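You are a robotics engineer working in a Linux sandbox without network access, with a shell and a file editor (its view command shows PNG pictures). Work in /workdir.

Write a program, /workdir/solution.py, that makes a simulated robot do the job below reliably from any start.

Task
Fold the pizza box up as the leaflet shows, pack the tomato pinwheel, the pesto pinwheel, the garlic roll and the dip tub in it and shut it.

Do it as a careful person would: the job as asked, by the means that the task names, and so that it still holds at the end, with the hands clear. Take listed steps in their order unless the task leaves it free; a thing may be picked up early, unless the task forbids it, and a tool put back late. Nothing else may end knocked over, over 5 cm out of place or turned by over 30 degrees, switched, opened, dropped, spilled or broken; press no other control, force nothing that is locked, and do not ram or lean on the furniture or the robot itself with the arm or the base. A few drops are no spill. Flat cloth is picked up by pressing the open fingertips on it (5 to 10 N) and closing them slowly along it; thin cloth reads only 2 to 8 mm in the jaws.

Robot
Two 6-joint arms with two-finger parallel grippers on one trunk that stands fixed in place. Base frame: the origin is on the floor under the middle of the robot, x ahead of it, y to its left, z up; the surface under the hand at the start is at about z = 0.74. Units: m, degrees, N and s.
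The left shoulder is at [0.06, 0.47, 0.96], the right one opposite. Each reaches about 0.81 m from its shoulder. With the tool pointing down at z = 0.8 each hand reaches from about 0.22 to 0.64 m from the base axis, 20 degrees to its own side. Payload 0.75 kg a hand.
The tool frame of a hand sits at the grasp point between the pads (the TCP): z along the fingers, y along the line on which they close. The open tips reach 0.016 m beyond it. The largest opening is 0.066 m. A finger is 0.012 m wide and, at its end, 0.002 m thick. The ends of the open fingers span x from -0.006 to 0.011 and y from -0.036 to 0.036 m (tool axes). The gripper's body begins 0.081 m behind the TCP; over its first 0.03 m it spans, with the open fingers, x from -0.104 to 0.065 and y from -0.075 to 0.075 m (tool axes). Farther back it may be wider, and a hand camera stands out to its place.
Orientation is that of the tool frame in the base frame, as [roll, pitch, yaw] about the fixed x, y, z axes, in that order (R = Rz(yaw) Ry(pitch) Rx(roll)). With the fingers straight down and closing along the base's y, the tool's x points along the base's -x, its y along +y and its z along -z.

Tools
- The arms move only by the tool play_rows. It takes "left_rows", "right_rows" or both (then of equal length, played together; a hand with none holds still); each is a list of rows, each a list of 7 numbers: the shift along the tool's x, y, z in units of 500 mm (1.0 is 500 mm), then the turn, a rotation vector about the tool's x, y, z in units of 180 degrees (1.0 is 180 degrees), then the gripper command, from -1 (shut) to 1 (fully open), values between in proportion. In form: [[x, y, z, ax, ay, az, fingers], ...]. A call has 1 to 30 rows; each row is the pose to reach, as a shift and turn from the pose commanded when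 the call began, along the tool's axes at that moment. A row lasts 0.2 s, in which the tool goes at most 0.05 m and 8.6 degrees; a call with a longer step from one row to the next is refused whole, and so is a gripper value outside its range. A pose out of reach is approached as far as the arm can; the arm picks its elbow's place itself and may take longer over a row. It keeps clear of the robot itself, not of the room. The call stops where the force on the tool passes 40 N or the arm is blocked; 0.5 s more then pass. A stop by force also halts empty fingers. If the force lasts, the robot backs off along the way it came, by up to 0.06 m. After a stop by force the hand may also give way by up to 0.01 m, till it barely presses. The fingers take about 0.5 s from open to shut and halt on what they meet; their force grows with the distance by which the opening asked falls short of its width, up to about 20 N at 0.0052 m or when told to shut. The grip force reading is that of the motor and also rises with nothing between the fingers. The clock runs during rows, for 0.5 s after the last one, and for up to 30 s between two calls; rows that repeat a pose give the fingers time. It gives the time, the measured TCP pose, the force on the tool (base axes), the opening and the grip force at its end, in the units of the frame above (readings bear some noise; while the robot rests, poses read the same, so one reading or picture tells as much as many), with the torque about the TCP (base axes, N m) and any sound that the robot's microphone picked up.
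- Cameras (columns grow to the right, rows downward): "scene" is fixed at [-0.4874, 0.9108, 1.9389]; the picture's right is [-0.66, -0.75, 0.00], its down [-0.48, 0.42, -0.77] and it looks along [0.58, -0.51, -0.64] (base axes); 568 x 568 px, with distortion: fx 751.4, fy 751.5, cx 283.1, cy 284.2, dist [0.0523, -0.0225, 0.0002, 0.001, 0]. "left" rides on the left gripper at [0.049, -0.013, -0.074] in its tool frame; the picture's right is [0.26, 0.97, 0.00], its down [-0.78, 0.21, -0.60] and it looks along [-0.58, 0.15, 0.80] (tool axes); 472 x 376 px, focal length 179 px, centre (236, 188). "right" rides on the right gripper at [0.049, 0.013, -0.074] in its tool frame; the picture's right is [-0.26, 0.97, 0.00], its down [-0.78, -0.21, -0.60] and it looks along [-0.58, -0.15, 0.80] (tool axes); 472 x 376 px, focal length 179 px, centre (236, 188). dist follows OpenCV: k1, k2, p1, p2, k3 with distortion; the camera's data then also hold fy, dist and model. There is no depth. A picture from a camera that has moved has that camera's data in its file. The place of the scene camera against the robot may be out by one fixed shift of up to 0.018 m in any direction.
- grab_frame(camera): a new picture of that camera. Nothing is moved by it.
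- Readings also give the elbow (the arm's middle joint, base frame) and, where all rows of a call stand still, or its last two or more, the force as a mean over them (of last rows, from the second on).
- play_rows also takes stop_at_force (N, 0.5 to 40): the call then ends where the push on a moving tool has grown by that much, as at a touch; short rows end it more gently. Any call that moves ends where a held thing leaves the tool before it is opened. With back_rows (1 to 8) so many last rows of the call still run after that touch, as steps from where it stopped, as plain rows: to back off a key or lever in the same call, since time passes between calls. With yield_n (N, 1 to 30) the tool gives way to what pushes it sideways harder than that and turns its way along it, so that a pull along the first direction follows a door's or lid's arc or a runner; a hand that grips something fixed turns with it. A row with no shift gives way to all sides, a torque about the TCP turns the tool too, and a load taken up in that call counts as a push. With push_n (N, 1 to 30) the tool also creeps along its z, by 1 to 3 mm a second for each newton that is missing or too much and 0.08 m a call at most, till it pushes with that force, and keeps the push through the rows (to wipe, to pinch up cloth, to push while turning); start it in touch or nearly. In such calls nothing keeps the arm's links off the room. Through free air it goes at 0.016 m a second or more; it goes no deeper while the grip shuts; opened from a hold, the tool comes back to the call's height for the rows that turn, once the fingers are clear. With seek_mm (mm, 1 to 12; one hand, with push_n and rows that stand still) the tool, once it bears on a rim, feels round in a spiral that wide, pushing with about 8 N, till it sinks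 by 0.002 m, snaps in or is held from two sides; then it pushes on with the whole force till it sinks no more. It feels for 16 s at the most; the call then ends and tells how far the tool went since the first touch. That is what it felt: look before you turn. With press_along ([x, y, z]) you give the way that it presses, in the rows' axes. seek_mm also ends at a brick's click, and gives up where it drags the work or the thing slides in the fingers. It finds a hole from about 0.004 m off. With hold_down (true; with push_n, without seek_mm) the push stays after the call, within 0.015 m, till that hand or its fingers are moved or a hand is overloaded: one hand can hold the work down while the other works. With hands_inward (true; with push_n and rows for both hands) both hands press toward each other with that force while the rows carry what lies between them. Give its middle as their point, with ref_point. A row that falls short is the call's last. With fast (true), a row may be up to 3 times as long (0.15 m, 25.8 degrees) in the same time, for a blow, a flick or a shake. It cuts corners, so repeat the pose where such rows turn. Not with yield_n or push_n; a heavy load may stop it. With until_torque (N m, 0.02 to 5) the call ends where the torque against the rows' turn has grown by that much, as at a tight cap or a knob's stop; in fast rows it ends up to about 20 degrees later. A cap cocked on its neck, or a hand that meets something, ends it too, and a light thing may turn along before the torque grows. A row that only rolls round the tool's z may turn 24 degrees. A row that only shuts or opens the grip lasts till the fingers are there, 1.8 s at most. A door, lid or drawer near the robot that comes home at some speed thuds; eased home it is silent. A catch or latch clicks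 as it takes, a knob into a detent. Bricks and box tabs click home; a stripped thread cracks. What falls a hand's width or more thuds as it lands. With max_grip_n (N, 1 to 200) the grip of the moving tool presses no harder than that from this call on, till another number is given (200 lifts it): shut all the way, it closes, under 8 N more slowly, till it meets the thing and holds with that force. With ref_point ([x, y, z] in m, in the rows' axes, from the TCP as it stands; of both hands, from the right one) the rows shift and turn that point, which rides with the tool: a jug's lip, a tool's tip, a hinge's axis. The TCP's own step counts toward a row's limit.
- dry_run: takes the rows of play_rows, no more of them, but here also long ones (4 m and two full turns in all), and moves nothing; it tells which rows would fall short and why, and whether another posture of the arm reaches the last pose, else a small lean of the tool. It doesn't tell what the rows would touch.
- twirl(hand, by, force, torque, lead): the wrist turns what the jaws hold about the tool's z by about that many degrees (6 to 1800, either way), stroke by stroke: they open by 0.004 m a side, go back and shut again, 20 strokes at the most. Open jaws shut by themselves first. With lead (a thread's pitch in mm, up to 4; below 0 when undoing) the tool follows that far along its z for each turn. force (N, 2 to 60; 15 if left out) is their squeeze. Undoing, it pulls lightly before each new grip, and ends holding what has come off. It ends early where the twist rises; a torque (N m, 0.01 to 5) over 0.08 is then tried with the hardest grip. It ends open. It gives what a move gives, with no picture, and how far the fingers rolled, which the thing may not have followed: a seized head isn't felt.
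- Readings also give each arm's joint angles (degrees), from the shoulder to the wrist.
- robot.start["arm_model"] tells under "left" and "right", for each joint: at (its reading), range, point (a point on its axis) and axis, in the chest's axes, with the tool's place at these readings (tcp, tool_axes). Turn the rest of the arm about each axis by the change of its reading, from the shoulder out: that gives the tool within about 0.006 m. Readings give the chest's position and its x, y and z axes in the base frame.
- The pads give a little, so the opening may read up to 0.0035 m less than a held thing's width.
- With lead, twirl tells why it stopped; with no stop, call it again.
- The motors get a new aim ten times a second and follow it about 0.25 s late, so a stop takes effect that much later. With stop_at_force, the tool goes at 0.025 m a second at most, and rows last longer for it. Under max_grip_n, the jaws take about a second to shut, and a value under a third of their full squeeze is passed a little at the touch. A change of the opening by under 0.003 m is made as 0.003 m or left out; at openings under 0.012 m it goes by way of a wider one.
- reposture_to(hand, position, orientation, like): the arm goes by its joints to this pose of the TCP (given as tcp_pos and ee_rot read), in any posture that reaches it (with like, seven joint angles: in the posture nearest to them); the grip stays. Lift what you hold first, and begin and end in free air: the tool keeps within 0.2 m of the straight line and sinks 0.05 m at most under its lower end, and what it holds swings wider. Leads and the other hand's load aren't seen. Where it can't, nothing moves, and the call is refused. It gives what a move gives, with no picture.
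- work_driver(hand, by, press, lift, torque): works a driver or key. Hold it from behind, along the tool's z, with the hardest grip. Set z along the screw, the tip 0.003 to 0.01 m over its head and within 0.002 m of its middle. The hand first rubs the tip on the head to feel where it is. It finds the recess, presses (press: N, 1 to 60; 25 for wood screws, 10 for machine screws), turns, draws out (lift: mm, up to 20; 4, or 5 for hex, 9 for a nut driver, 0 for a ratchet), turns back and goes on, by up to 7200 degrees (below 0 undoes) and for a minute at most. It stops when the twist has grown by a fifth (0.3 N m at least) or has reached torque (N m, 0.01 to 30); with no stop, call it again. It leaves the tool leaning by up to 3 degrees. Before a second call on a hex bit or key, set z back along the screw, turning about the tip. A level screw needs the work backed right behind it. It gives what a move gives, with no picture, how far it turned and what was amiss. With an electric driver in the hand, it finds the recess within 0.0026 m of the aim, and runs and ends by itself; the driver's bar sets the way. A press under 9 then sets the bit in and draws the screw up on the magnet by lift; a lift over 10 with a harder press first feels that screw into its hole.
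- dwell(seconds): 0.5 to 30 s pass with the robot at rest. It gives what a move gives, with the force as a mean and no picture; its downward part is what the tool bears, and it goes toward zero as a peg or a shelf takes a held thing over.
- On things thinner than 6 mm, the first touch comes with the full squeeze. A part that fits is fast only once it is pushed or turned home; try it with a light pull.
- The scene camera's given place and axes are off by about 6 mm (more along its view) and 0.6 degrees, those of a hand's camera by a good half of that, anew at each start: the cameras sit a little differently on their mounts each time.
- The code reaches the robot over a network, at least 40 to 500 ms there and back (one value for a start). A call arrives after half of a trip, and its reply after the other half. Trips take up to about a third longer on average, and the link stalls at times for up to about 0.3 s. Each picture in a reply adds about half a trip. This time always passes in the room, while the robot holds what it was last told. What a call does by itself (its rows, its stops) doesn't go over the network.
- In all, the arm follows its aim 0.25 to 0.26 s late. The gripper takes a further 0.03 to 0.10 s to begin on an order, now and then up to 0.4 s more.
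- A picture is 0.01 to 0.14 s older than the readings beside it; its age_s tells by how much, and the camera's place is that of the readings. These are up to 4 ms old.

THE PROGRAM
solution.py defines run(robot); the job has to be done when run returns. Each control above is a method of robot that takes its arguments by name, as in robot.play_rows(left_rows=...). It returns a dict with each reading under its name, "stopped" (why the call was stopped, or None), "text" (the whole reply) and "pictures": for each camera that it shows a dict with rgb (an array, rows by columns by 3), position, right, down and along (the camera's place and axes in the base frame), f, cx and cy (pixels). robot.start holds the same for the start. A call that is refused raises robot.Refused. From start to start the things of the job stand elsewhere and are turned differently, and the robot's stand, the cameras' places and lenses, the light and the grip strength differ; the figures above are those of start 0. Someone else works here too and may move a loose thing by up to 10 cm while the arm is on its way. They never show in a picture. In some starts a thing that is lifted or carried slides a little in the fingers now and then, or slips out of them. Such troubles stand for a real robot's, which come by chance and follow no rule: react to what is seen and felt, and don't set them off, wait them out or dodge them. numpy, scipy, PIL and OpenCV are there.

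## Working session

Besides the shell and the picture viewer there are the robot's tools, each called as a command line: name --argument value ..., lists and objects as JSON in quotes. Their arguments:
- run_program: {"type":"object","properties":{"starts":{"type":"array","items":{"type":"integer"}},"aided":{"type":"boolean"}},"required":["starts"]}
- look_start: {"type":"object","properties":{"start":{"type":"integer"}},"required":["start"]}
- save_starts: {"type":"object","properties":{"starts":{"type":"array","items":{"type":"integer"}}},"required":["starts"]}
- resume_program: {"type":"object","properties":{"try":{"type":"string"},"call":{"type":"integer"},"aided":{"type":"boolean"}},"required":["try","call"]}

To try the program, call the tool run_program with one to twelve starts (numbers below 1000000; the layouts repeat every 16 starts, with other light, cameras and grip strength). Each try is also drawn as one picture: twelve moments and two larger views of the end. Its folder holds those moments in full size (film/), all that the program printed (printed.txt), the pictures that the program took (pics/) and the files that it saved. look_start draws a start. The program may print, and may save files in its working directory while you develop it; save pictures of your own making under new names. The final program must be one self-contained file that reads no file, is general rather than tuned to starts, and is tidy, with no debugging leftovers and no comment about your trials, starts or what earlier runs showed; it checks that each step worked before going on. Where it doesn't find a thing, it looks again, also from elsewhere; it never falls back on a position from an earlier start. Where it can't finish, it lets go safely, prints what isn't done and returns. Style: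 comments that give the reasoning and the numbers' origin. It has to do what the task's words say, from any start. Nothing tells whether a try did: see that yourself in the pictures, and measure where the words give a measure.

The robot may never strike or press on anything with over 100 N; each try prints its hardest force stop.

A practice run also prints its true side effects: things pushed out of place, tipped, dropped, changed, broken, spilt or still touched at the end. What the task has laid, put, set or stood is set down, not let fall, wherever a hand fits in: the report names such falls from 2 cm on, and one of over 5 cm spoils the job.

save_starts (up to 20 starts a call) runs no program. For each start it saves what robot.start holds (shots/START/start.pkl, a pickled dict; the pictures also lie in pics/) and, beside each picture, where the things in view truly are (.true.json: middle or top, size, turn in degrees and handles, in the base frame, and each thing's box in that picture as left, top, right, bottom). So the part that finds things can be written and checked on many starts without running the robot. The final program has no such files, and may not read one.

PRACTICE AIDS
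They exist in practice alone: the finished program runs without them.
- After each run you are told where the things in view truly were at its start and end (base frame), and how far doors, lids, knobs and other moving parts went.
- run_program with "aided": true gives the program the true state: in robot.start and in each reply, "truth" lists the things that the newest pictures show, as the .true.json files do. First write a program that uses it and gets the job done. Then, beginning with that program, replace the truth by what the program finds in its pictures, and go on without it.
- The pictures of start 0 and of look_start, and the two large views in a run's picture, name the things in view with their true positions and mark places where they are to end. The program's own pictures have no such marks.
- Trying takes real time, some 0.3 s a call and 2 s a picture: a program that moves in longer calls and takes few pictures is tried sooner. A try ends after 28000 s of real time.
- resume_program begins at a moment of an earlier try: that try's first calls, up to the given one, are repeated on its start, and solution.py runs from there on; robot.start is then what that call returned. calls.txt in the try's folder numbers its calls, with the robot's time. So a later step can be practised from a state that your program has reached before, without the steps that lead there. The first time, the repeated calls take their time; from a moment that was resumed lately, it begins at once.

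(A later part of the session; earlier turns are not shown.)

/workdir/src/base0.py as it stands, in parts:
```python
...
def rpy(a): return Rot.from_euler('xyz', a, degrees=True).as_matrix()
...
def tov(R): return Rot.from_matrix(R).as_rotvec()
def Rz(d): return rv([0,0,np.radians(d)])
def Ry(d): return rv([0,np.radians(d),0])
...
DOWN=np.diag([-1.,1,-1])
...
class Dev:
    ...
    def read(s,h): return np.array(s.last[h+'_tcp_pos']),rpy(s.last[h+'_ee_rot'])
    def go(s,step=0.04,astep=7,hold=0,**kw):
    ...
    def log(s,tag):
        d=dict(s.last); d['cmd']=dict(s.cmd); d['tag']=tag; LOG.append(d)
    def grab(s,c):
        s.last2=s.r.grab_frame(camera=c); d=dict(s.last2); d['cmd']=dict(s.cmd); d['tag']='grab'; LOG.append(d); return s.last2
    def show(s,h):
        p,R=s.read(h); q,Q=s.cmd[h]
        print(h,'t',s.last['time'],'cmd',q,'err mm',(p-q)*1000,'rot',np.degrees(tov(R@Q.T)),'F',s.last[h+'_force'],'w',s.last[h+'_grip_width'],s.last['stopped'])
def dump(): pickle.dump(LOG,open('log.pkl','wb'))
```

View /workdir/v/m.png

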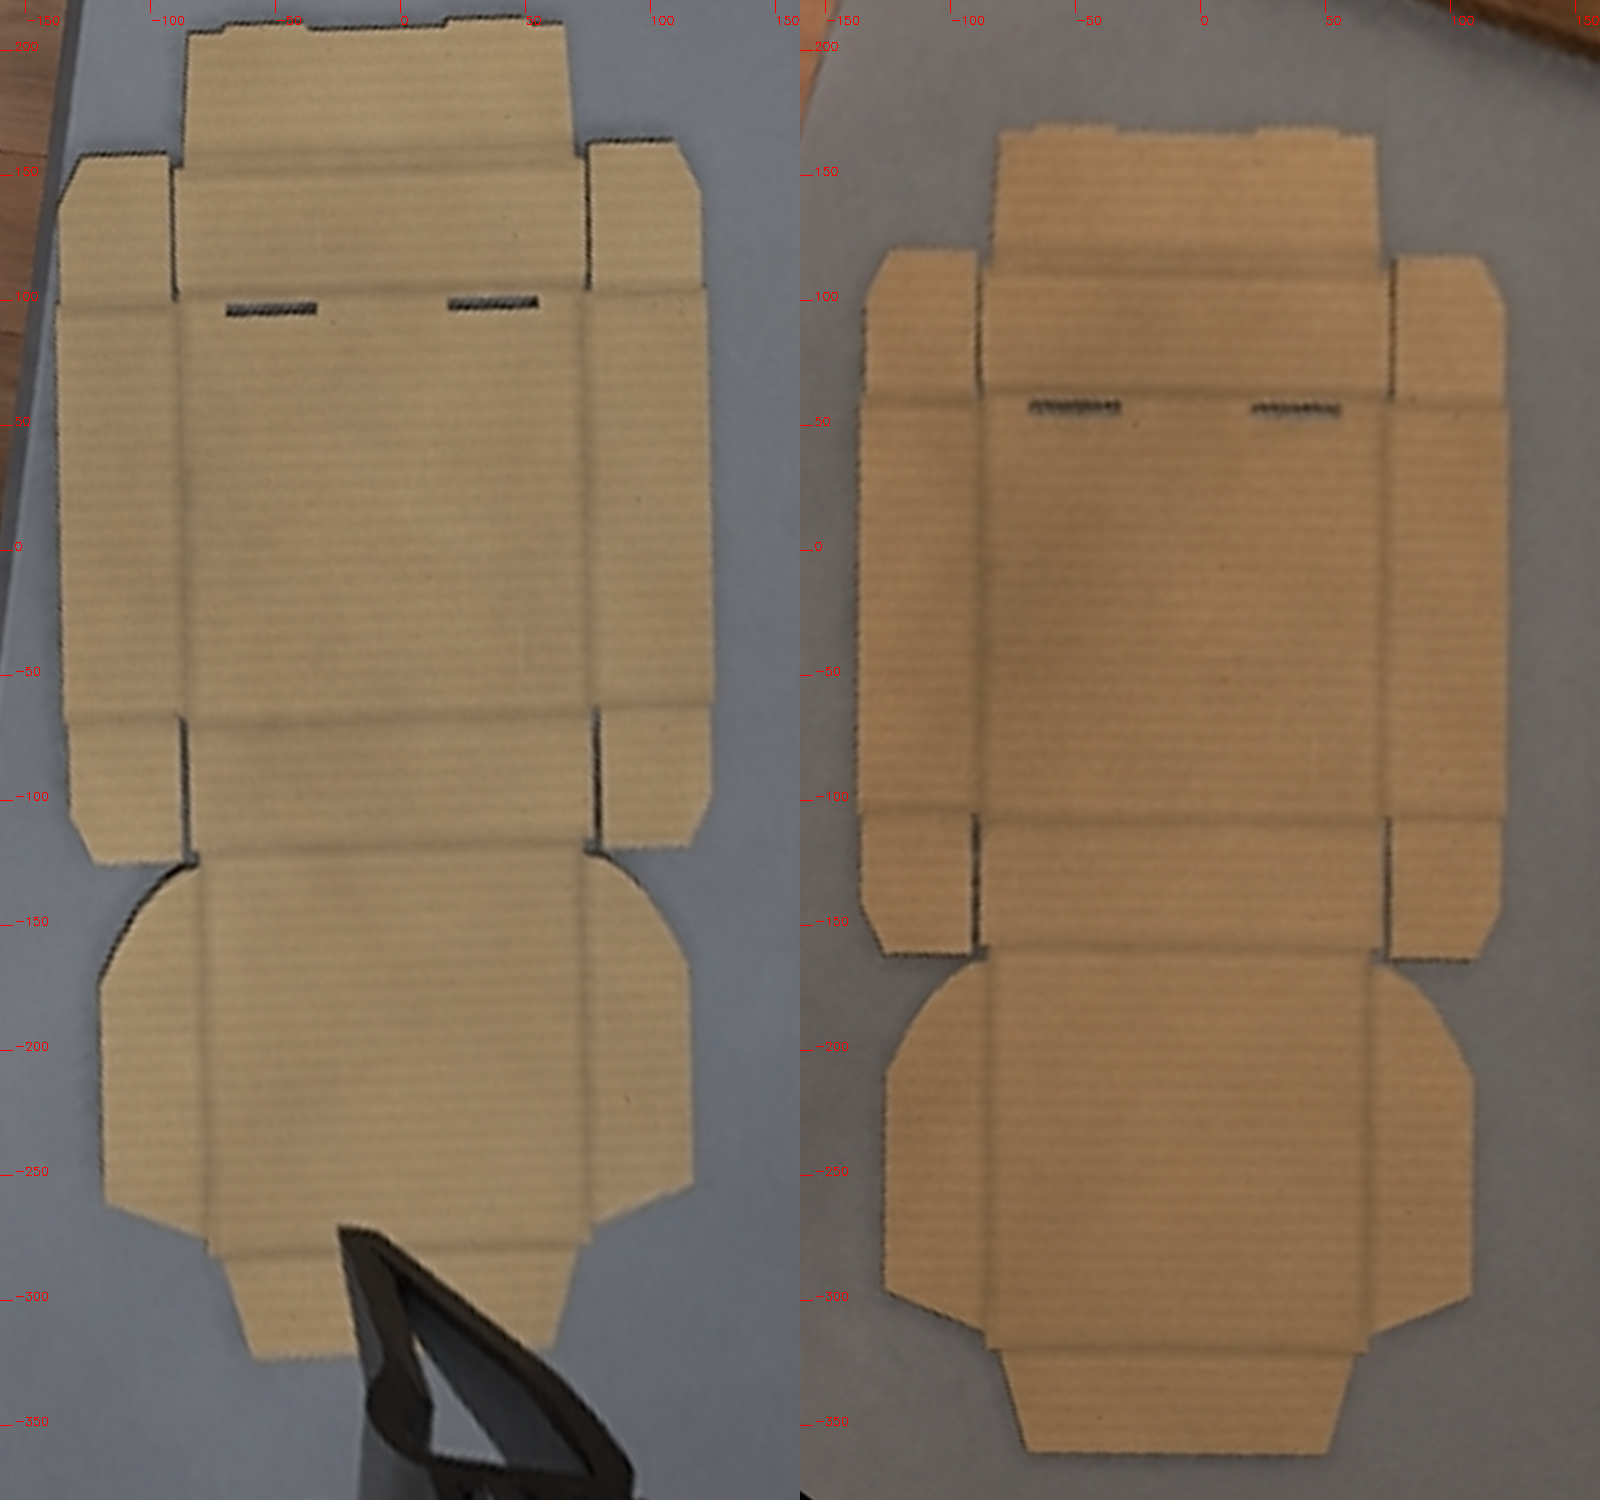

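```bash
cd /workdir; cat > src/kin0.py <<'E'
# joints (own convention, same for both arms): waist about +z, shoulder, elbow about +y, roll, pitch, roll
SH={'left':np.array([0.06,0.47,0.96]),'right':np.array([0.06,-0.47,0.96])}
SG={'left':np.array([-1,1,1,-1,1,-1.]),'right':np.ones(6)}
L1=np.array([0.05955,0,0.3]); L2=0.3; L3=0.1997
def fk(h,q):
    R0=Rz(q[0]); R1=R0@Ry(q[1]); e=SH[h]+R1@L1; R2=R1@Ry(q[2]); w=e+R2[:,2]*L2
    R3=R2@Rz(q[3]); R4=R3@Ry(q[4]); R5=R4@Rz(q[5]); p=w+R5[:,2]*L3
    ax=np.array([R0[:,2],R0[:,1],R0[:,1],R2[:,2],R3[:,1],R4[:,2]]); pt=np.array([SH[h],SH[h],e,w,w,w])
    J=np.vstack([np.cross(ax,p-pt).T,ax.T])
    return p,R5,J
def ik(h,p,R):
    w=p-R[:,2]*L3-SH[h]; q0=np.degrees(np.arctan2(w[1],w[0])); r=np.hypot(w[0],w[1]); D=np.hypot(r,w[2])
    a=np.linalg.norm(L1); off=np.degrees(np.arctan2(L1[0],L1[2]))
    c=(D*D-a*a-L2*L2)/(2*a*L2)
    if c>1: return None
    b=np.arccos(c); q1=np.degrees(np.arctan2(r,w[2])-np.arctan2(L2*np.sin(b),a+L2*np.cos(b)))-off; q2=np.degrees(b)+off
    M=(Rz(q0)@Ry(q1+q2)).T@R
    q4=np.degrees(np.arccos(np.clip(M[2,2],-1,1))); q3=np.degrees(np.arctan2(M[1,2],M[0,2])); q5=np.degrees(np.arctan2(M[2,1],-M[2,0]))
    return np.array([q0,q1,q2,q3,q4,q5])
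def joints(d,h): return np.delete(np.array(d[h+'_joint angles']),2)*SG[h]
def tool(az,tilt,roll=0):
    """fingers leaning by tilt from straight down toward azimuth az; roll about the fingers"""
    return Rz(az)@Ry(-tilt)@DOWN@Rz(roll)
E
cat > src/e2.py <<'E'
def run(robot):
    d=Dev(robot)
    rng=np.random.default_rng(int(robot.start['left_tcp_pos'][0]*1e4))
    b=[t for t in robot.start['truth'] if t['name']=='pizza box'][0]
    c=np.array(b['centre']); B=Rz(b['yaw']+180)
    park={'left':(np.array([0.33,0.42,1.0]),DOWN),'right':(np.array([0.33,-0.42,1.0]),DOWN)}
    d.go(**park); d.grab('scene')
    for h in('right','left'):
        n=0
        while n<22:
            p=c+B@[rng.uniform(-.13,.10),rng.uniform(-.25 if h=='right' else -.1,.1 if h=='right' else .15),rng.uniform(.045,.14)]
            v=p-SH[h]; az=np.degrees(np.arctan2(v[1],v[0]))
            R=tool(az+rng.uniform(-45,45),rng.uniform(0,45),rng.uniform(-70,70))
            q=ik(h,p,R)
            if q is None or q[2]<35 or q[1]>62 or q[4]<25 or p[0]>.53: continue
            n+=1
            d.go(**{h:(p,R)},hold=2); d.show(h); d.grab(h)
        d.go(**{h:(d.cmd[h][0]+[0,0,.1],d.cmd[h][1])})
        d.go(**park)
    dump()
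E
cat src/base0.py src/kin0.py src/e2.py > solution.py; python3 -c "
exec(open('solution.py').read())
L=pickle.load(open('runs/002_start13/log.pkl','rb'))
for h in('left','right'):
  d=L[-4]; q=joints(d,h); p,R,J=fk(h,q); print(q,ik(h,p,R),p-d[h+'_tcp_pos'],tov(R@rpy(d[h+'_ee_rot']).T))
"
```

```text
[-21.8  11.8 113.8 -68.9  53.9 111.7] [-21.8  11.8 113.8 -68.9  53.9 111.7] [-0.0001 -0.0002 -0.0004] [ 0.0003  0.0003 -0.0007]
[ 40.7  21.5  87.6   0.5  71.  -49.4] [ 40.7  21.5  87.6   0.5  71.  -49.4] [ 0.0001  0.0001 -0.0001] [-0.0001 -0.0003  0.0006]
```

run_program --starts '[13,2,12]' --aided true

```text
start 13: the program ran to its end; ended at 143 s after 94 calls; force stops 0; side effects: none; picture: runs/003_start13/film.png
truly, at the start (base frame, m): pizza box middle [0.416, -0.017, 0.741], turned -172.0 degrees; tomato pinwheel middle [0.354, 0.251, 0.764], turned -53.0 degrees; pizza box inside top [0.416, -0.019, 0.743], turned -172.0 degrees; pesto pinwheel middle [0.406, 0.321, 0.764], turned 77.0 degrees; garlic roll middle [0.473, 0.264, 0.767], turned -83.0 degrees; dip tub middle [0.523, 0.335, 0.767], turned -83.0 degrees; serving board middle [0.437, 0.293, 0.746], turned -83.0 degrees; pizza box right side middle [0.31, -0.032, 0.741], turned to 0.0 degrees (shut 90.0, open 0.0); pizza box right front ear middle [0.294, 0.079, 0.741], turned to -0.0 degrees (shut 90.0, open 0.0); pizza box right back ear middle [0.327, -0.142, 0.741], turned to 0.0 degrees (shut 90.0, open 0.0); pizza box front wall middle [0.399, 0.094, 0.741], turned to -0.0 degrees (shut 90.0, open 0.0); pizza box back wall middle [0.432, -0.127, 0.741], turned to -0.0 degrees (shut 90.0, open 0.0); pizza box wall top middle [0.395, 0.122, 0.741], turned to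 -0.0 degrees (shut 90.0, open 0.0); pizza box inner wall middle [0.391, 0.149, 0.741], turned to 0.0 degrees (shut 90.0, open 0.0); pizza box right lid wing middle [0.353, -0.25, 0.741], turned to 0.0 degrees (shut 90.0, open 0.0); pizza box left side middle [0.521, -0.001, 0.741], turned to 0.0 degrees (shut 90.0, open 0.0)
truly, at the end (base frame, m): pizza box middle [0.416, -0.017, 0.741], turned -172.0 degrees; tomato pinwheel middle [0.354, 0.251, 0.764], turned -53.0 degrees; pizza box inside top [0.416, -0.019, 0.743], turned -172.0 degrees; pesto pinwheel middle [0.406, 0.321, 0.764], turned 77.0 degrees; garlic roll middle [0.473, 0.264, 0.767], turned -83.0 degrees; serving board middle [0.437, 0.293, 0.746], turned -83.0 degrees; pizza box lid flap middle [0.462, -0.334, 0.741], turned to 0.0 degrees (shut 90.0, open 0.0); pizza box right lid wing middle [0.353, -0.25, 0.741], turned to 0.0 degrees (shut 90.0, open 0.0); pizza box lid middle [0.447, -0.233, 0.741], turned to 0.0 degrees (shut 90.0, open 0.0); pizza box inner wall middle [0.391, 0.149, 0.741], turned to 0.0 degrees (shut 90.0, open 0.0); pizza box right back ear middle [0.327, -0.142, 0.741], turned to 0.0 degrees (shut 90.0, open 0.0); pizza box left lid wing middle [0.543, -0.222, 0.741], turned to 0.0 degrees (shut 90.0, open 0.0); pizza box wall top middle [0.395, 0.122, 0.741], turned to -0.0 degrees (shut 90.0, open 0.0); pizza box back wall middle [0.432, -0.127, 0.741], turned to -0.0 degrees (shut 90.0, open 0.0); pizza box front wall middle [0.399, 0.094, 0.741], turned to -0.0 degrees (shut 90.0, open 0.0); pizza box right front ear middle [0.294, 0.079, 0.741], turned to -0.0 degrees (shut 90.0, open 0.0)
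truly, parts that move: pizza box right side turns from 90 (shut) to 0 (open) degrees: 0 at the start, 0 to 0 on the way, 0 at the end; pizza box right front ear turns from 90 (shut) to 0 (open) degrees: -0 at the start, -0 to -0 on the way, -0 at the end; pizza box right back ear turns from 90 (shut) to 0 (open) degrees: 0 at the start, 0 to 0 on the way, 0 at the end; pizza box front wall turns from 90 (shut) to 0 (open) degrees: -0 at the start, -0 to -0 on the way, -0 at the end; pizza box back wall turns from 90 (shut) to 0 (open) degrees: -0 at the start, -0 to -0 on the way, -0 at the end; pizza box wall top turns from 90 (shut) to 0 (open) degrees: -0 at the start, -0 to -0 on the way, -0 at the end; pizza box inner wall turns from 90 (shut) to 0 (open) degrees: 0 at the start, 0 to 0 on the way, 0 at the end; pizza box right lid wing turns from 90 (shut) to 0 (open) degrees: 0 at the start, 0 to 0 on the way, 0 at the end
eft t 88.1 cmd [0.3043 0.06   0.8803] err mm [  0.0828   6.797  -18.2169] rot [2.245  0.4056 0.0101] F [0.0, -0.3, -4.3] w 0.0661 None
left t 91.0 cmd [ 0.3298 -0.1213  0.8466] err mm [ 0.6783  2.5921 -3.4627] rot [ 0.9069 -0.2499 -0.1174] F [-3.9, 6.1, 3.4] w 0.0661 None
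left t 95.2 cmd [ 0.3988 -0.0577  0.824 ] err mm [ 0.979   2.9477 -1.5694] rot [ 0.971  -0.5829 -0.3745] F [-2.9, 7.5, 1.8] w 0.0661 None
left t 97.5 cmd [ 0.4413 -0.0401  0.8065] err mm [ 1.3359  2.7834 -2.3962] rot [ 0.5695 -0.4106 -0.3556] F [-8.9, 13.8, 1.1] w 0.0661 None
left t 101.8 cmd [0.3731 0.0495 0.8584] err mm [ -0.0508   2.1421 -14.7961] rot [ 1.4453  0.4317 -0.0652] F [6.1, -6.1, -4.0] w 0.0661 None
left t 103.8 cmd [ 0.4337 -0.0521  0.8421] err mm [ 1.2825  1.8714 -3.0248] rot [ 0.7487 -0.4188  0.2043] F [-6.8, 7.1, 1.1] w 0.0661 None
left t 107.9 cmd [0.3768 0.054  0.8451] err mm [ -0.6205   3.6353 -17.4704] rot [ 2.0352  0.6247 -0.4712] F [4.2, -4.9, -3.6] w 0.0661 None
left t 110.6 cmd [ 0.448  -0.0655  0.8353] err mm [ 2.9927  3.015  -1.9613] rot [ 0.7441 -0.0782  0.3873] F [-5.8, 9.2, 2.9] w 0.0661 None
left t 112.4 cmd [ 0.4483 -0.0105  0.8413] err mm [  0.7461   3.0182 -21.6859] rot [2.3246 0.8014 0.2875] F [5.4, -9.5, -3.5] w 0.0661 None
left t 116.3 cmd [0.506  0.0361 0.8175] err mm [0.4572 1.2409 0.0111] rot [ 0.8412 -0.3702 -0.1709] F [-9.9, 11.2, 0.7] w 0.0661 None
left t 118.2 cmd [0.445  0.1296 0.8667] err mm [  0.4886   1.7569 -16.2347] rot [ 1.8196  0.8952 -0.2437] F [8.5, -7.2, -2.3] w 0.0661 None
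left t 122.0 cmd [0.3155 0.1147 0.8344] err mm [  0.8858   4.3558 -10.1574] rot [1.5279 0.4926 0.2012] F [4.7, -4.2, -2.5] w 0.0661 None
left t 124.1 cmd [ 0.3888 -0.0446  0.8196] err mm [ 2.4594  2.4318 -1.147 ] rot [ 0.4422 -0.3153  0.1344] F [-7.3, 12.4, 0.2] w 0.0661 None
left t 126.0 cmd [0.3959 0.0669 0.8025] err mm [ -2.2813   4.0455 -16.2266] rot [ 1.8059  0.8678 -0.0172] F [5.8, -7.4, -3.6] w 0.0661 None
left t 129.8 cmd [0.3103 0.0597 0.8316] err mm [  0.9339   4.7473 -14.176 ] rot [ 1.9425  0.485  -0.1314] F [5.1, -6.2, -2.9] w 0.0661 None
left t 131.5 cmd [0.3206 0.0815 0.8269] err mm [  0.9133   6.0904 -11.9812] rot [1.7164 0.5381 0.6586] F [-0.8, 1.6, -3.2] w 0.0661 None
left t 134.0 cmd [ 0.3485 -0.1116  0.8738] err mm [ 2.5092  5.1882 -4.1033] rot [ 0.8653 -0.2938  0.4739] F [-6.1, 10.2, -0.2] w 0.0661 None
left t 138.1 cmd [ 0.4175 -0.0142  0.8605] err mm [ -1.9793   4.633  -22.1144] rot [ 2.4367  0.7362 -0.2775] F [1.1, -4.2, -3.0] w 0.0661 None

start 2: the program ran to its end; ended at 173 s after 94 calls; force stops 0; side effects: none; picture: runs/003_start2/film.png
truly, at the start (base frame, m): pizza box middle [0.409, -0.041, 0.741], turned -171.0 degrees; tomato pinwheel middle [0.348, 0.283, 0.764], turned -73.0 degrees; pizza box inside top [0.409, -0.042, 0.743], turned -171.0 degrees; pesto pinwheel middle [0.42, 0.333, 0.764], turned 57.0 degrees; garlic roll middle [0.465, 0.257, 0.767], turned -103.0 degrees; dip tub middle [0.536, 0.307, 0.767], turned -103.0 degrees; pizza box right side middle [0.303, -0.058, 0.741], turned to 0.0 degrees (shut 90.0, open 0.0); pizza box right front ear middle [0.286, 0.053, 0.741], turned to -0.0 degrees (shut 90.0, open 0.0); pizza box front wall middle [0.391, 0.07, 0.741], turned to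 -0.0 degrees (shut 90.0, open 0.0); pizza box wall top middle [0.386, 0.098, 0.741], turned to -0.0 degrees (shut 90.0, open 0.0); pizza box right back ear middle [0.321, -0.167, 0.741], turned to 0.0 degrees (shut 90.0, open 0.0); pizza box back wall middle [0.426, -0.151, 0.741], turned to -0.0 degrees (shut 90.0, open 0.0); pizza box inner wall middle [0.382, 0.125, 0.741], turned to 0.0 degrees (shut 90.0, open 0.0); pizza box left side middle [0.514, -0.024, 0.741], turned to 0.0 degrees (shut 90.0, open 0.0); pizza box left front ear middle [0.496, 0.087, 0.741], turned to -0.0 degrees (shut 90.0, open 0.0); pizza box left back ear middle [0.532, -0.134, 0.741], turned to 0.0 degrees (shut 90.0, open 0.0)
truly, at the end (base frame, m): pizza box middle [0.346, -0.037, 0.742], turned -179.0 degrees; tomato pinwheel middle [0.348, 0.283, 0.764], turned -73.0 degrees; pizza box inside top [0.346, -0.039, 0.743], turned -179.0 degrees; pesto pinwheel middle [0.42, 0.333, 0.764], turned 57.0 degrees; garlic roll middle [0.465, 0.257, 0.767], turned -103.0 degrees; dip tub middle [0.536, 0.307, 0.767], turned -103.0 degrees; pizza box right lid wing middle [0.255, -0.261, 0.742], turned to 0.0 degrees (shut 90.0, open 0.0); pizza box lid flap middle [0.354, -0.357, 0.742], turned to 0.0 degrees (shut 90.0, open 0.0); pizza box lid middle [0.352, -0.255, 0.741], turned to -0.0 degrees (shut 90.0, open 0.0); serving board middle [0.441, 0.295, 0.746], turned -103.0 degrees; pizza box right back ear middle [0.243, -0.151, 0.742], turned to 0.0 degrees (shut 90.0, open 0.0); pizza box back wall middle [0.349, -0.149, 0.742], turned to -0.0 degrees (shut 90.0, open 0.0); pizza box left lid wing middle [0.448, -0.256, 0.742], turned to 0.0 degrees (shut 90.0, open 0.0); pizza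 box inner wall middle [0.342, 0.131, 0.742], turned to 0.0 degrees (shut 90.0, open 0.0); pizza box left back ear middle [0.455, -0.145, 0.742], turned to 0.2 degrees (shut 90.0, open 0.0); pizza box right side middle [0.24, -0.04, 0.741], turned to -0.0 degrees (shut 90.0, open 0.0)
truly, parts that move: pizza box right side turns from 90 (shut) to 0 (open) degrees: 0 at the start, 0 to 0 on the way, -0 at the end; pizza box right front ear turns from 90 (shut) to 0 (open) degrees: -0 at the start, -0 to -0 on the way, -0 at the end; pizza box front wall turns from 90 (shut) to 0 (open) degrees: -0 at the start, -0 to -0 on the way, 0 at the end; pizza box wall top turns from 90 (shut) to 0 (open) degrees: -0 at the start, -0 to -0 on the way, 0 at the end; pizza box right back ear turns from 90 (shut) to 0 (open) degrees: 0 at the start, 0 to 0 on the way, 0 at the end; pizza box back wall turns from 90 (shut) to 0 (open) degrees: -0 at the start, -0 to -0 on the way, -0 at the end; pizza box inner wall turns from 90 (shut) to 0 (open) degrees: 0 at the start, 0 to 0 on the way, 0 at the end; pizza box left side turns from 90 (shut) to 0 (open) degrees: 0 at the start, 0 to 0 on the way, -0 at the end
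.2 cmd [0.4292 0.0768 0.8369] err mm [ -1.213    2.6677 -15.5291] rot [ 1.9592  0.6296 -0.2243] F [7.6, -8.6, -3.2] w 0.0661 None
left t 109.7 cmd [ 0.4399 -0.0135  0.8238] err mm [-0.3387  2.155  -1.4981] rot [ 0.7548 -0.2411 -0.3667] F [-8.9, 7.2, 2.3] w 0.0661 None
left t 112.7 cmd [ 0.3176 -0.0494  0.8734] err mm [ -0.1661   6.7063 -24.5339] rot [2.6456 0.5687 0.1262] F [-1.4, 2.0, -4.5] w 0.0661 None
left t 118.0 cmd [0.4288 0.074  0.8701] err mm [-1.0285  1.5778  0.5652] rot [ 0.6912 -0.163  -0.1584] F [-2.5, 2.5, 1.4] w 0.0661 None
left t 123.9 cmd [ 0.5079 -0.0381  0.8524] err mm [-0.8075  1.2795 -1.3902] rot [ 0.761  -0.0243 -0.2594] F [-12.2, 12.2, -0.9] w 0.0661 None
left t 126.6 cmd [ 0.3437 -0.0988  0.8714] err mm [  2.1524   6.4164 -13.1917] rot [ 1.5489 -0.326  -0.1594] F [-2.6, 5.3, -2.4] w 0.0661 None
left t 130.3 cmd [0.4747 0.1111 0.8326] err mm [ -2.2232   1.5338 -17.7672] rot [ 1.7441  1.3719 -0.4513] F [9.0, -7.9, -2.9] w 0.0661 None
left t 134.8 cmd [ 0.3205 -0.0976  0.821 ] err mm [ 3.0777  5.2944 -2.8251] rot [ 1.0532 -0.4106  0.2574] F [-5.0, 10.0, 1.4] w 0.0661 None
left t 138.7 cmd [0.3512 0.0424 0.8486] err mm [  0.1797   1.2903 -14.4793] rot [ 1.5747  0.6664 -0.0875] F [5.0, -6.9, -4.6] w 0.0661 None
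left t 141.8 cmd [ 0.2936 -0.0142  0.8341] err mm [ 1.8881  2.5177 -1.0515] rot [ 0.6368 -0.3843  0.1186] F [-5.3, 12.1, 0.6] w 0.0661 None
left t 144.4 cmd [0.4866 0.0246 0.8379] err mm [0.5297 3.3155 0.4167] rot [ 0.7391 -0.1911 -0.0985] F [-8.6, 9.4, 1.2] w 0.0661 None
left t 147.1 cmd [ 0.2985 -0.0137  0.8493] err mm [  1.6308   8.7874 -22.0686] rot [2.8224 0.3373 0.0478] F [-1.9, 3.0, -4.1] w 0.0661 None
left t 151.2 cmd [ 0.3642 -0.0916  0.862 ] err mm [ 1.5721  4.4536 -1.7274] rot [ 0.5861 -0.2283 -0.1073] F [-4.0, 14.1, 1.6] w 0.0661 None
left t 156.2 cmd [ 0.3723 -0.1296  0.8182] err mm [ 3.0194  3.4284 -4.534 ] rot [ 0.8725 -0.3505  0.2339] F [-5.1, 16.5, 2.2] w 0.0661 None
left t 160.3 cmd [ 0.3642 -0.0294  0.8263] err mm [ -1.1999   3.3594 -20.4308] rot [ 2.1734  0.5869 -0.1792] F [6.8, -8.9, -5.4] w 0.0661 None
left t 162.8 cmd [0.4098 0.0954 0.8338] err mm [ -2.6214   2.2799 -16.0214] rot [ 1.5368  0.8404 -0.2688] F [6.5, -6.7, -2.6] w 0.0661 None
left t 165.5 cmd [0.2636 0.0678 0.8595] err mm [ -0.3561   5.3987 -17.3414] rot [1.8729 0.4922 0.1772] F [1.2, -1.2, -4.7] w 0.0661 None
left t 168.5 cmd [0.2775 0.0744 0.8434] err mm [-0.1988  1.4616 -9.6236] rot [ 1.2177  0.3381 -0.2322] F [5.4, -5.9, -1.8] w 0.0661 None

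start 12: the program ran to its end; ended at 191 s after 94 calls; force stops 0; side effects: none; picture: runs/003_start12/film.png
truly, at the start (base frame, m): pizza box middle [0.436, -0.01, 0.741], turned 170.0 degrees; tomato pinwheel middle [0.328, 0.251, 0.764], turned -59.0 degrees; pizza box inside top [0.436, -0.012, 0.743], turned 170.0 degrees; pesto pinwheel middle [0.387, 0.316, 0.764], turned 71.0 degrees; garlic roll middle [0.448, 0.253, 0.767], turned -89.0 degrees; dip tub middle [0.505, 0.317, 0.767], turned -89.0 degrees; pizza box right side middle [0.331, 0.009, 0.741], turned to 0.0 degrees (shut 90.0, open 0.0); serving board middle [0.415, 0.284, 0.746], turned -89.0 degrees; pizza box right back ear middle [0.312, -0.101, 0.741], turned to 0.0 degrees (shut 90.0, open 0.0); pizza box right front ear middle [0.351, 0.119, 0.741], turned to -0.0 degrees (shut 90.0, open 0.0); pizza box back wall middle [0.416, -0.12, 0.741], turned to -0.0 degrees (shut 90.0, open 0.0); pizza box front wall middle [0.456, 0.1, 0.741], turned to -0.0 degrees (shut 90.0, open 0.0); pizza box inner wall middle [0.465, 0.155, 0.741], turned to 0.0 degrees (shut 90.0, open 0.0); pizza box right lid wing middle [0.302, -0.211, 0.741], turned to 0.0 degrees (shut 90.0, open 0.0); pizza box wall top middle [0.461, 0.128, 0.741], turned to -0.0 degrees (shut 90.0, open 0.0); pizza box lid middle [0.398, -0.225, 0.741], turned to 0.0 degrees (shut 90.0, open 0.0)
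truly, at the end (base frame, m): pizza box middle [0.436, -0.01, 0.741], turned 170.0 degrees; tomato pinwheel middle [0.328, 0.251, 0.764], turned -59.0 degrees; pizza box inside top [0.436, -0.012, 0.743], turned 170.0 degrees; pesto pinwheel middle [0.387, 0.316, 0.764], turned 71.0 degrees; garlic roll middle [0.448, 0.253, 0.767], turned -89.0 degrees; dip tub middle [0.505, 0.317, 0.767], turned -89.0 degrees; pizza box lid flap middle [0.38, -0.325, 0.741], turned to 0.0 degrees (shut 90.0, open 0.0); serving board middle [0.415, 0.284, 0.746], turned -89.0 degrees; pizza box lid middle [0.398, -0.225, 0.741], turned to 0.0 degrees (shut 90.0, open 0.0); pizza box right lid wing middle [0.302, -0.211, 0.741], turned to 0.0 degrees (shut 90.0, open 0.0); pizza box left lid wing middle [0.492, -0.245, 0.741], turned to 0.0 degrees (shut 90.0, open 0.0); pizza box inner wall middle [0.465, 0.155, 0.741], turned to 0.0 degrees (shut 90.0, open 0.0); pizza box right front ear middle [0.351, 0.119, 0.741], turned to -0.0 degrees (shut 90.0, open 0.0); pizza box back wall middle [0.416, -0.12, 0.741], turned to -0.0 degrees (shut 90.0, open 0.0); pizza box wall top middle [0.461, 0.128, 0.741], turned to -0.0 degrees (shut 90.0, open 0.0); pizza box right back ear middle [0.312, -0.101, 0.741], turned to 0.0 degrees (shut 90.0, open 0.0)
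truly, parts that move: pizza box right side turns from 90 (shut) to 0 (open) degrees: 0 at the start, 0 to 0 on the way, 0 at the end; pizza box right back ear turns from 90 (shut) to 0 (open) degrees: 0 at the start, 0 to 0 on the way, 0 at the end; pizza box right front ear turns from 90 (shut) to 0 (open) degrees: -0 at the start, -0 to -0 on the way, -0 at the end; pizza box back wall turns from 90 (shut) to 0 (open) degrees: -0 at the start, -0 to -0 on the way, -0 at the end; pizza box front wall turns from 90 (shut) to 0 (open) degrees: -0 at the start, -0 to -0 on the way, -0 at the end; pizza box inner wall turns from 90 (shut) to 0 (open) degrees: 0 at the start, 0 to 0 on the way, 0 at the end; pizza box right lid wing turns from 90 (shut) to 0 (open) degrees: 0 at the start, 0 to 0 on the way, 0 at the end; pizza box wall top turns from 90 (shut) to 0 (open) degrees: -0 at the start, -0 to -0 on the way, -0 at the end
 -8.7, -3.0] w 0.066 None
left t 114.0 cmd [0.3203 0.0814 0.7914] err mm [ 3.7962 -1.5318  5.3353] rot [-0.0502 -1.0396 -0.5147] F [1.6, -1.2, 2.4] w 0.066 None
left t 117.7 cmd [ 0.327  -0.0499  0.8213] err mm [ 1.6079  4.6181 -1.5615] rot [ 1.1177 -0.2224  0.0656] F [-2.8, 7.7, 2.2] w 0.066 None
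left t 122.4 cmd [0.5232 0.0955 0.8364] err mm [-2.2845  0.002   1.535 ] rot [ 0.3974 -0.1688  0.0621] F [-7.4, 4.8, 1.6] w 0.066 None
left t 126.0 cmd [0.3331 0.0351 0.8055] err mm [  1.6167   2.0512 -12.7882] rot [ 1.5935  0.1828 -0.1197] F [5.0, -6.3, -5.3] w 0.066 None
left t 129.3 cmd [0.5157 0.0248 0.849 ] err mm [-0.8672  1.4713  0.1781] rot [ 0.4159 -0.2081 -0.2105] F [-8.8, 8.7, 0.9] w 0.066 None
left t 133.1 cmd [ 0.4671 -0.0468  0.8508] err mm [ 1.5302  2.82   -0.6813] rot [ 0.524  -0.2908  0.0937] F [-11.9, 12.3, -0.1] w 0.066 None
left t 139.4 cmd [0.3267 0.0255 0.8481] err mm [  1.6912   2.6706 -13.4909] rot [ 1.4327  0.1837 -0.0516] F [3.4, -6.9, -2.7] w 0.066 None
left t 142.1 cmd [ 0.4255 -0.0293  0.8156] err mm [-0.0157  0.0792  0.6301] rot [ 0.4404 -0.4592 -0.129 ] F [-8.1, 12.4, 0.8] w 0.066 None
left t 148.9 cmd [0.3711 0.0337 0.8429] err mm [ -3.7929   4.7828 -18.8509] rot [1.7884 0.8581 0.036 ] F [1.2, -0.6, -3.8] w 0.066 None
left t 153.3 cmd [0.4955 0.0433 0.8766] err mm [-0.99    0.0847  1.2498] rot [ 0.2057 -0.342  -0.4168] F [-12.0, 11.2, -1.2] w 0.066 None
left t 156.1 cmd [0.5236 0.1245 0.8132] err mm [ -3.9041   3.0224 -18.4225] rot [ 1.4581  1.2852 -0.265 ] F [10.8, -7.0, -3.3] w 0.066 None
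left t 159.7 cmd [0.5187 0.1158 0.8353] err mm [0.8511 1.9203 1.636 ] rot [ 0.0064 -0.2855 -0.2188] F [-12.5, 9.8, -1.1] w 0.066 None
left t 163.2 cmd [0.3896 0.0256 0.8051] err mm [ -0.2653   5.225  -15.7423] rot [1.6317 0.7966 0.0543] F [3.4, -3.5, -3.0] w 0.066 None
left t 167.0 cmd [0.5055 0.0923 0.8425] err mm [ 0.1048 -0.1239  1.4265] rot [ 0.2749 -0.1962 -0.1528] F [-8.8, 7.5, -0.2] w 0.066 None
left t 170.1 cmd [ 0.4004 -0.0179  0.84  ] err mm [  0.1675   5.8494 -21.5003] rot [2.1096 0.6708 0.2372] F [6.7, -10.0, -2.2] w 0.066 None
left t 175.7 cmd [ 0.3812 -0.0118  0.8274] err mm [ -0.3243   2.2826 -11.81  ] rot [ 1.3651  0.001  -0.1292] F [1.6, -2.5, -2.6] w 0.066 None
left t 181.7 cmd [0.469  0.0572 0.8309] err mm [-0.8023  1.465   1.6703] rot [ 0.3249 -0.2448 -0.0809] F [-7.9, 7.5, 0.6] w 0.066 None
left t 185.1 cmd [0.3583 0.0813 0.7876] err mm [  0.2853   5.3252 -12.3004] rot [1.646  0.6288 0.1364] F [6.3, -7.1, -4.8] w 0.066 None
```

```bash
cd /workdir; cat > t3.py <<'E'
exec(open('src/base0.py').read()); exec(open('src/kin0.py').read())
np.set_printoptions(precision=2,suppress=True,linewidth=200)
for run in ['003_start13','003_start12']:
  L=pickle.load(open(f'runs/{run}/log.pkl','rb'))
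  for h in('right','left'):
    prev=None; rows=[]
    for i,d in enumerate(L):
        if d['tag']!='go': continue
        q=joints(d,h); qc=ik(h,*d['cmd'][h])
        if prev is not None and np.abs(qc-prev).max()>1:
            p,R,J=fk(h,q); tau=J.T@np.r_[d[h+'_force'],d[h+'_torque']]
            rows.append((q-qc,qc-prev,tau,q))
            if run.endswith('13') and h=='left': print(q-qc,np.sign(qc-prev).astype(int),tau,q.round())
        prev=qc
    E,D,T,Q=[np.array(x) for x in zip(*rows)]
    for j in range(6):
        A=np.c_[np.radians(E[:,j]),np.ones(len(E))]
        k,res=np.linalg.lstsq(A,T[:,j],rcond=None)[:2]
        print(run,h,j,'kp,off',k,'rms',np.sqrt(res/len(E)),'err+',E[D[:,j]>3,j].mean().round(2),E[D[:,j]>3,j].std().round(2),'err-',E[D[:,j]<-3,j].mean().round(2),E[D[:,j]<-3,j].std().round(2))
E
python3 t3.py
```

```text
003_start13 right 0 kp,off [ 6.81 -0.04] rms [0.44] err+ -0.18 0.11 err- 0.09 0.28
003_start13 right 1 kp,off [19.11  0.56] rms [0.73] err+ -0.66 0.21 err- 1.07 0.55
003_start13 right 2 kp,off [185.02  -0.11] rms [1.68] err+ 0.08 0.35 err- 0.42 0.34
003_start13 right 3 kp,off [ 7.21 -0.09] rms [0.11] err+ 0.98 0.5 err- 0.68 0.44
003_start13 right 4 kp,off [55.67  0.44] rms [1.34] err+ -0.26 0.23 err- 0.17 0.34
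003_start13 right 5 kp,off [1.03 0.01] rms [0.03] err+ -0.67 0.48 err- -0.41 0.31
[ 0.4  -0.68  1.36  0.84 -0.26 -0.38] [-1  1 -1  1 -1 -1] [ 1.43 -0.19  1.94 -0.21  1.36 -0.03] [ -57.   42.   82.   51.   33. -112.]
[ 0.04  1.05  0.34  1.19 -0.44 -0.72] [ 1 -1  1 -1 -1  1] [-1.1   1.88  1.82 -0.05  0.63  0.02] [-48.  37.  94. -15.  31.  38.]
[ 0.23 -0.29  0.61  1.23  0.2  -0.7 ] [-1  1 -1  1  1 -1] [ 0.12 -0.06  1.7  -0.33  0.69 -0.03] [ -62.   39.   93.   51.   32. -132.]
[-0.02 -0.29  0.3   0.93 -0.26 -0.82] [ 1 -1  1 -1  1  1] [-0.86  0.14  2.04  0.38  0.99  0.03] [-34.  35.  95. -56.  38.  53.]
[ 0.11  1.74  0.73  0.97 -0.35 -0.35] [-1 -1 -1  1  1 -1] [-0.02  1.81  0.94 -0.09 -0.17 -0.05] [-58.  27.  91.  -1.  58.  37.]
[ 0.09  0.12  0.11  1.58  0.26 -0.92] [-1  1 -1 -1 -1  1] [-0.76 -1.17  0.92  0.04  1.01  0.03] [-61.  45.  73. -37.  26. 110.]
[ 0.13 -0.    0.34  0.73  0.24  0.43] [-1 -1  1  1 -1 -1] [ 0.85 -0.12  1.72 -0.03  0.95  0.1 ] [-63.  44.  79.  46.  26. -68.]
[ 0.05 -0.18  0.76  0.56 -0.38  0.32] [ 1  1 -1 -1  1  1] [0.74 1.67 3.48 0.14 2.95 0.01] [-55.  62.  39.   7.  66. -59.]
[-0.13  1.7  -0.2   0.92 -0.47 -0.28] [ 1 -1  1 -1 -1  1] [ 0.78  0.92 -1.85 -0.24 -1.57  0.  ] [-42.  31.  97. -51.  41. 104.]
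[-0.03  0.21 -0.02  1.24 -0.11 -0.76] [-1  1 -1  1  1 -1] [-0.88  0.55  2.32  0.11  1.73 -0.01] [-49.  49.  61. -27.  44.  99.]
[-0.11  2.15 -0.34  0.82  0.31  0.06] [-1 -1  1  1  1 -1] [ 0.16  0.86 -1.25  0.11 -1.37  0.02] [-53.  38.  78.   2.  59. -23.]
[ 0.23  0.3  -0.46  0.28  0.86  0.11] [-1  1 -1  1 -1  1] [ 0.65 -0.4   1.96 -0.2   1.66 -0.09] [-59.  50.  62.  32.  35. -13.]
[-0.    2.61 -1.32 -0.09  1.15  0.57] [ 1 -1  1  1 -1  1] [-0.95  0.78 -2.02  0.04 -1.3  -0.08] [-56.  44.  79.  41.  28.  -2.]
[-0.18  0.23 -0.3   0.72  0.55  0.12] [ 1  1 -1 -1  1 -1] [ 0.62  1.47  3.35 -0.09  2.64  0.04] [-49.  57.  46.  17.  65. -64.]
[-0.11  2.35 -0.95  0.79  0.53 -0.14] [ 1 -1  1 -1 -1 -1] [ 0.12  0.16 -2.7   0.13 -1.97 -0.01] [-42.  35.  79.   3.  61. -67.]
[ 0.27  1.37 -0.13  1.12  0.17 -0.69] [-1 -1  1 -1 -1  1] [ 0.53  0.44 -1.59  0.03 -0.9   0.  ] [-50.  21. 113. -17.  32.  24.]
[ 0.1   0.1   0.14  0.6   0.12 -0.18] [-1  1 -1  1  1  1] [ 0.33  1.75  3.64 -0.15  2.62 -0.  ] [-60.  54.  51.  10.  64.  25.]
[-0.15  1.9  -0.31  0.82  0.34 -0.54] [ 1 -1  1 -1 -1  1] [-0.17  0.41 -2.21 -0.07 -1.59  0.01] [-49.  41.  82.  -5.  50.  67.]
[ 0.19  1.78 -0.32  1.1   0.26 -0.42] [-1 -1  1 -1 -1 -1] [ 0.42  0.39 -2.06  0.02 -1.3   0.06] [-54.  29.  99. -17.  41. -17.]
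[ 0.32  1.46 -0.01  0.92  0.3  -0.87] [-1  1 -1  1  1  1] [ 0.14  1.57  1.35  0.05  0.26 -0.02] [-54.  29.  98.  -4.  45. -12.]
[ 0.2  -0.14  0.83  1.06 -0.01 -0.58] [-1  1 -1  1 -1  1] [-0.53  0.98  2.9  -0.02  1.85  0.02] [-62.  46.  60.  -3.  43.  24.]
[-0.03  2.05  0.11  0.64  0.28  0.16] [ 1 -1  1  1 -1 -1] [-0.98  1.42 -0.08 -0.15 -0.44  0.06] [-57.  41.  75.  17.  40. -86.]
[-0.03  2.03  0.61  0.69 -0.24 -0.51] [ 0 -1 -1 -1  1  1] [0.98 2.44 1.33 0.12 0.13 0.01] [-57.  35.  66.  13.  54. -81.]
[-0.51  1.03 -0.46  0.   -0.17 -0.51] [ 1 -1  1 -1  1  1] [-0.3   0.16 -1.24 -0.23 -1.07 -0.02] [-11. -14. 117.  -0.  77. -11.]
003_start13 left 0 kp,off [58.76  0.01] rms [0.67] err+ -0.11 0.16 err- 0.16 0.14
003_start13 left 1 kp,off [15.83  0.48] rms [0.81] err+ -0.04 0.3 err- 1.65 0.72
003_start13 left 2 kp,off [124.97   0.56] rms [1.53] err+ -0.29 0.48 err- 0.38 0.54
003_start13 left 3 kp,off [ 3.63 -0.08] rms [0.15] err+ 0.75 0.37 err- 0.87 0.37
003_start13 left 4 kp,off [-35.67   0.4 ] rms [1.44] err+ -0.02 0.31 err- 0.31 0.45
003_start13 left 5 kp,off [-0.06  0.  ] rms [0.04] err+ -0.42 0.45 err- -0.2 0.37
003_start12 right 0 kp,off [84.84 -0.18] rms [0.46] err+ -0.17 0.1 err- 0.12 0.22
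003_start12 right 1 kp,off [4.59 0.55] rms [0.56] err+ -0.92 0.12 err- 0.85 0.65
003_start12 right 2 kp,off [234.98  -0.75] rms [1.2] err+ -0.09 0.35 err- 0.66 0.22
003_start12 right 3 kp,off [-3.38  0.06] rms [0.14] err+ 0.55 0.44 err- 0.44 0.23
003_start12 right 4 kp,off [-48.01   0.25] rms [1.35] err+ -0.33 0.19 err- 0.08 0.41
003_start12 right 5 kp,off [-0.23 -0.01] rms [0.04] err+ -0.49 0.36 err- -0.2 0.38
003_start12 left 0 kp,off [14.34 -0.02] rms [0.43] err+ -0.17 0.09 err- 0.16 0.06
003_start12 left 1 kp,off [-5.73  0.9 ] rms [0.89] err+ -0.29 0.24 err- 1.57 0.4
003_start12 left 2 kp,off [198.78   0.21] rms [1.8] err+ -0.11 0.39 err- 0.38 0.42
003_start12 left 3 kp,off [11.4 -0.1] rms [0.09] err+ 0.57 0.26 err- 0.84 0.44
003_start12 left 4 kp,off [-57.93   0.38] rms [1.71] err+ -0.01 0.29 err- 0.11 0.42
003_start12 left 5 kp,off [-2.05 -0.  ] rms [0.04] err+ -0.43 0.35 err- -0.03 0.27
```

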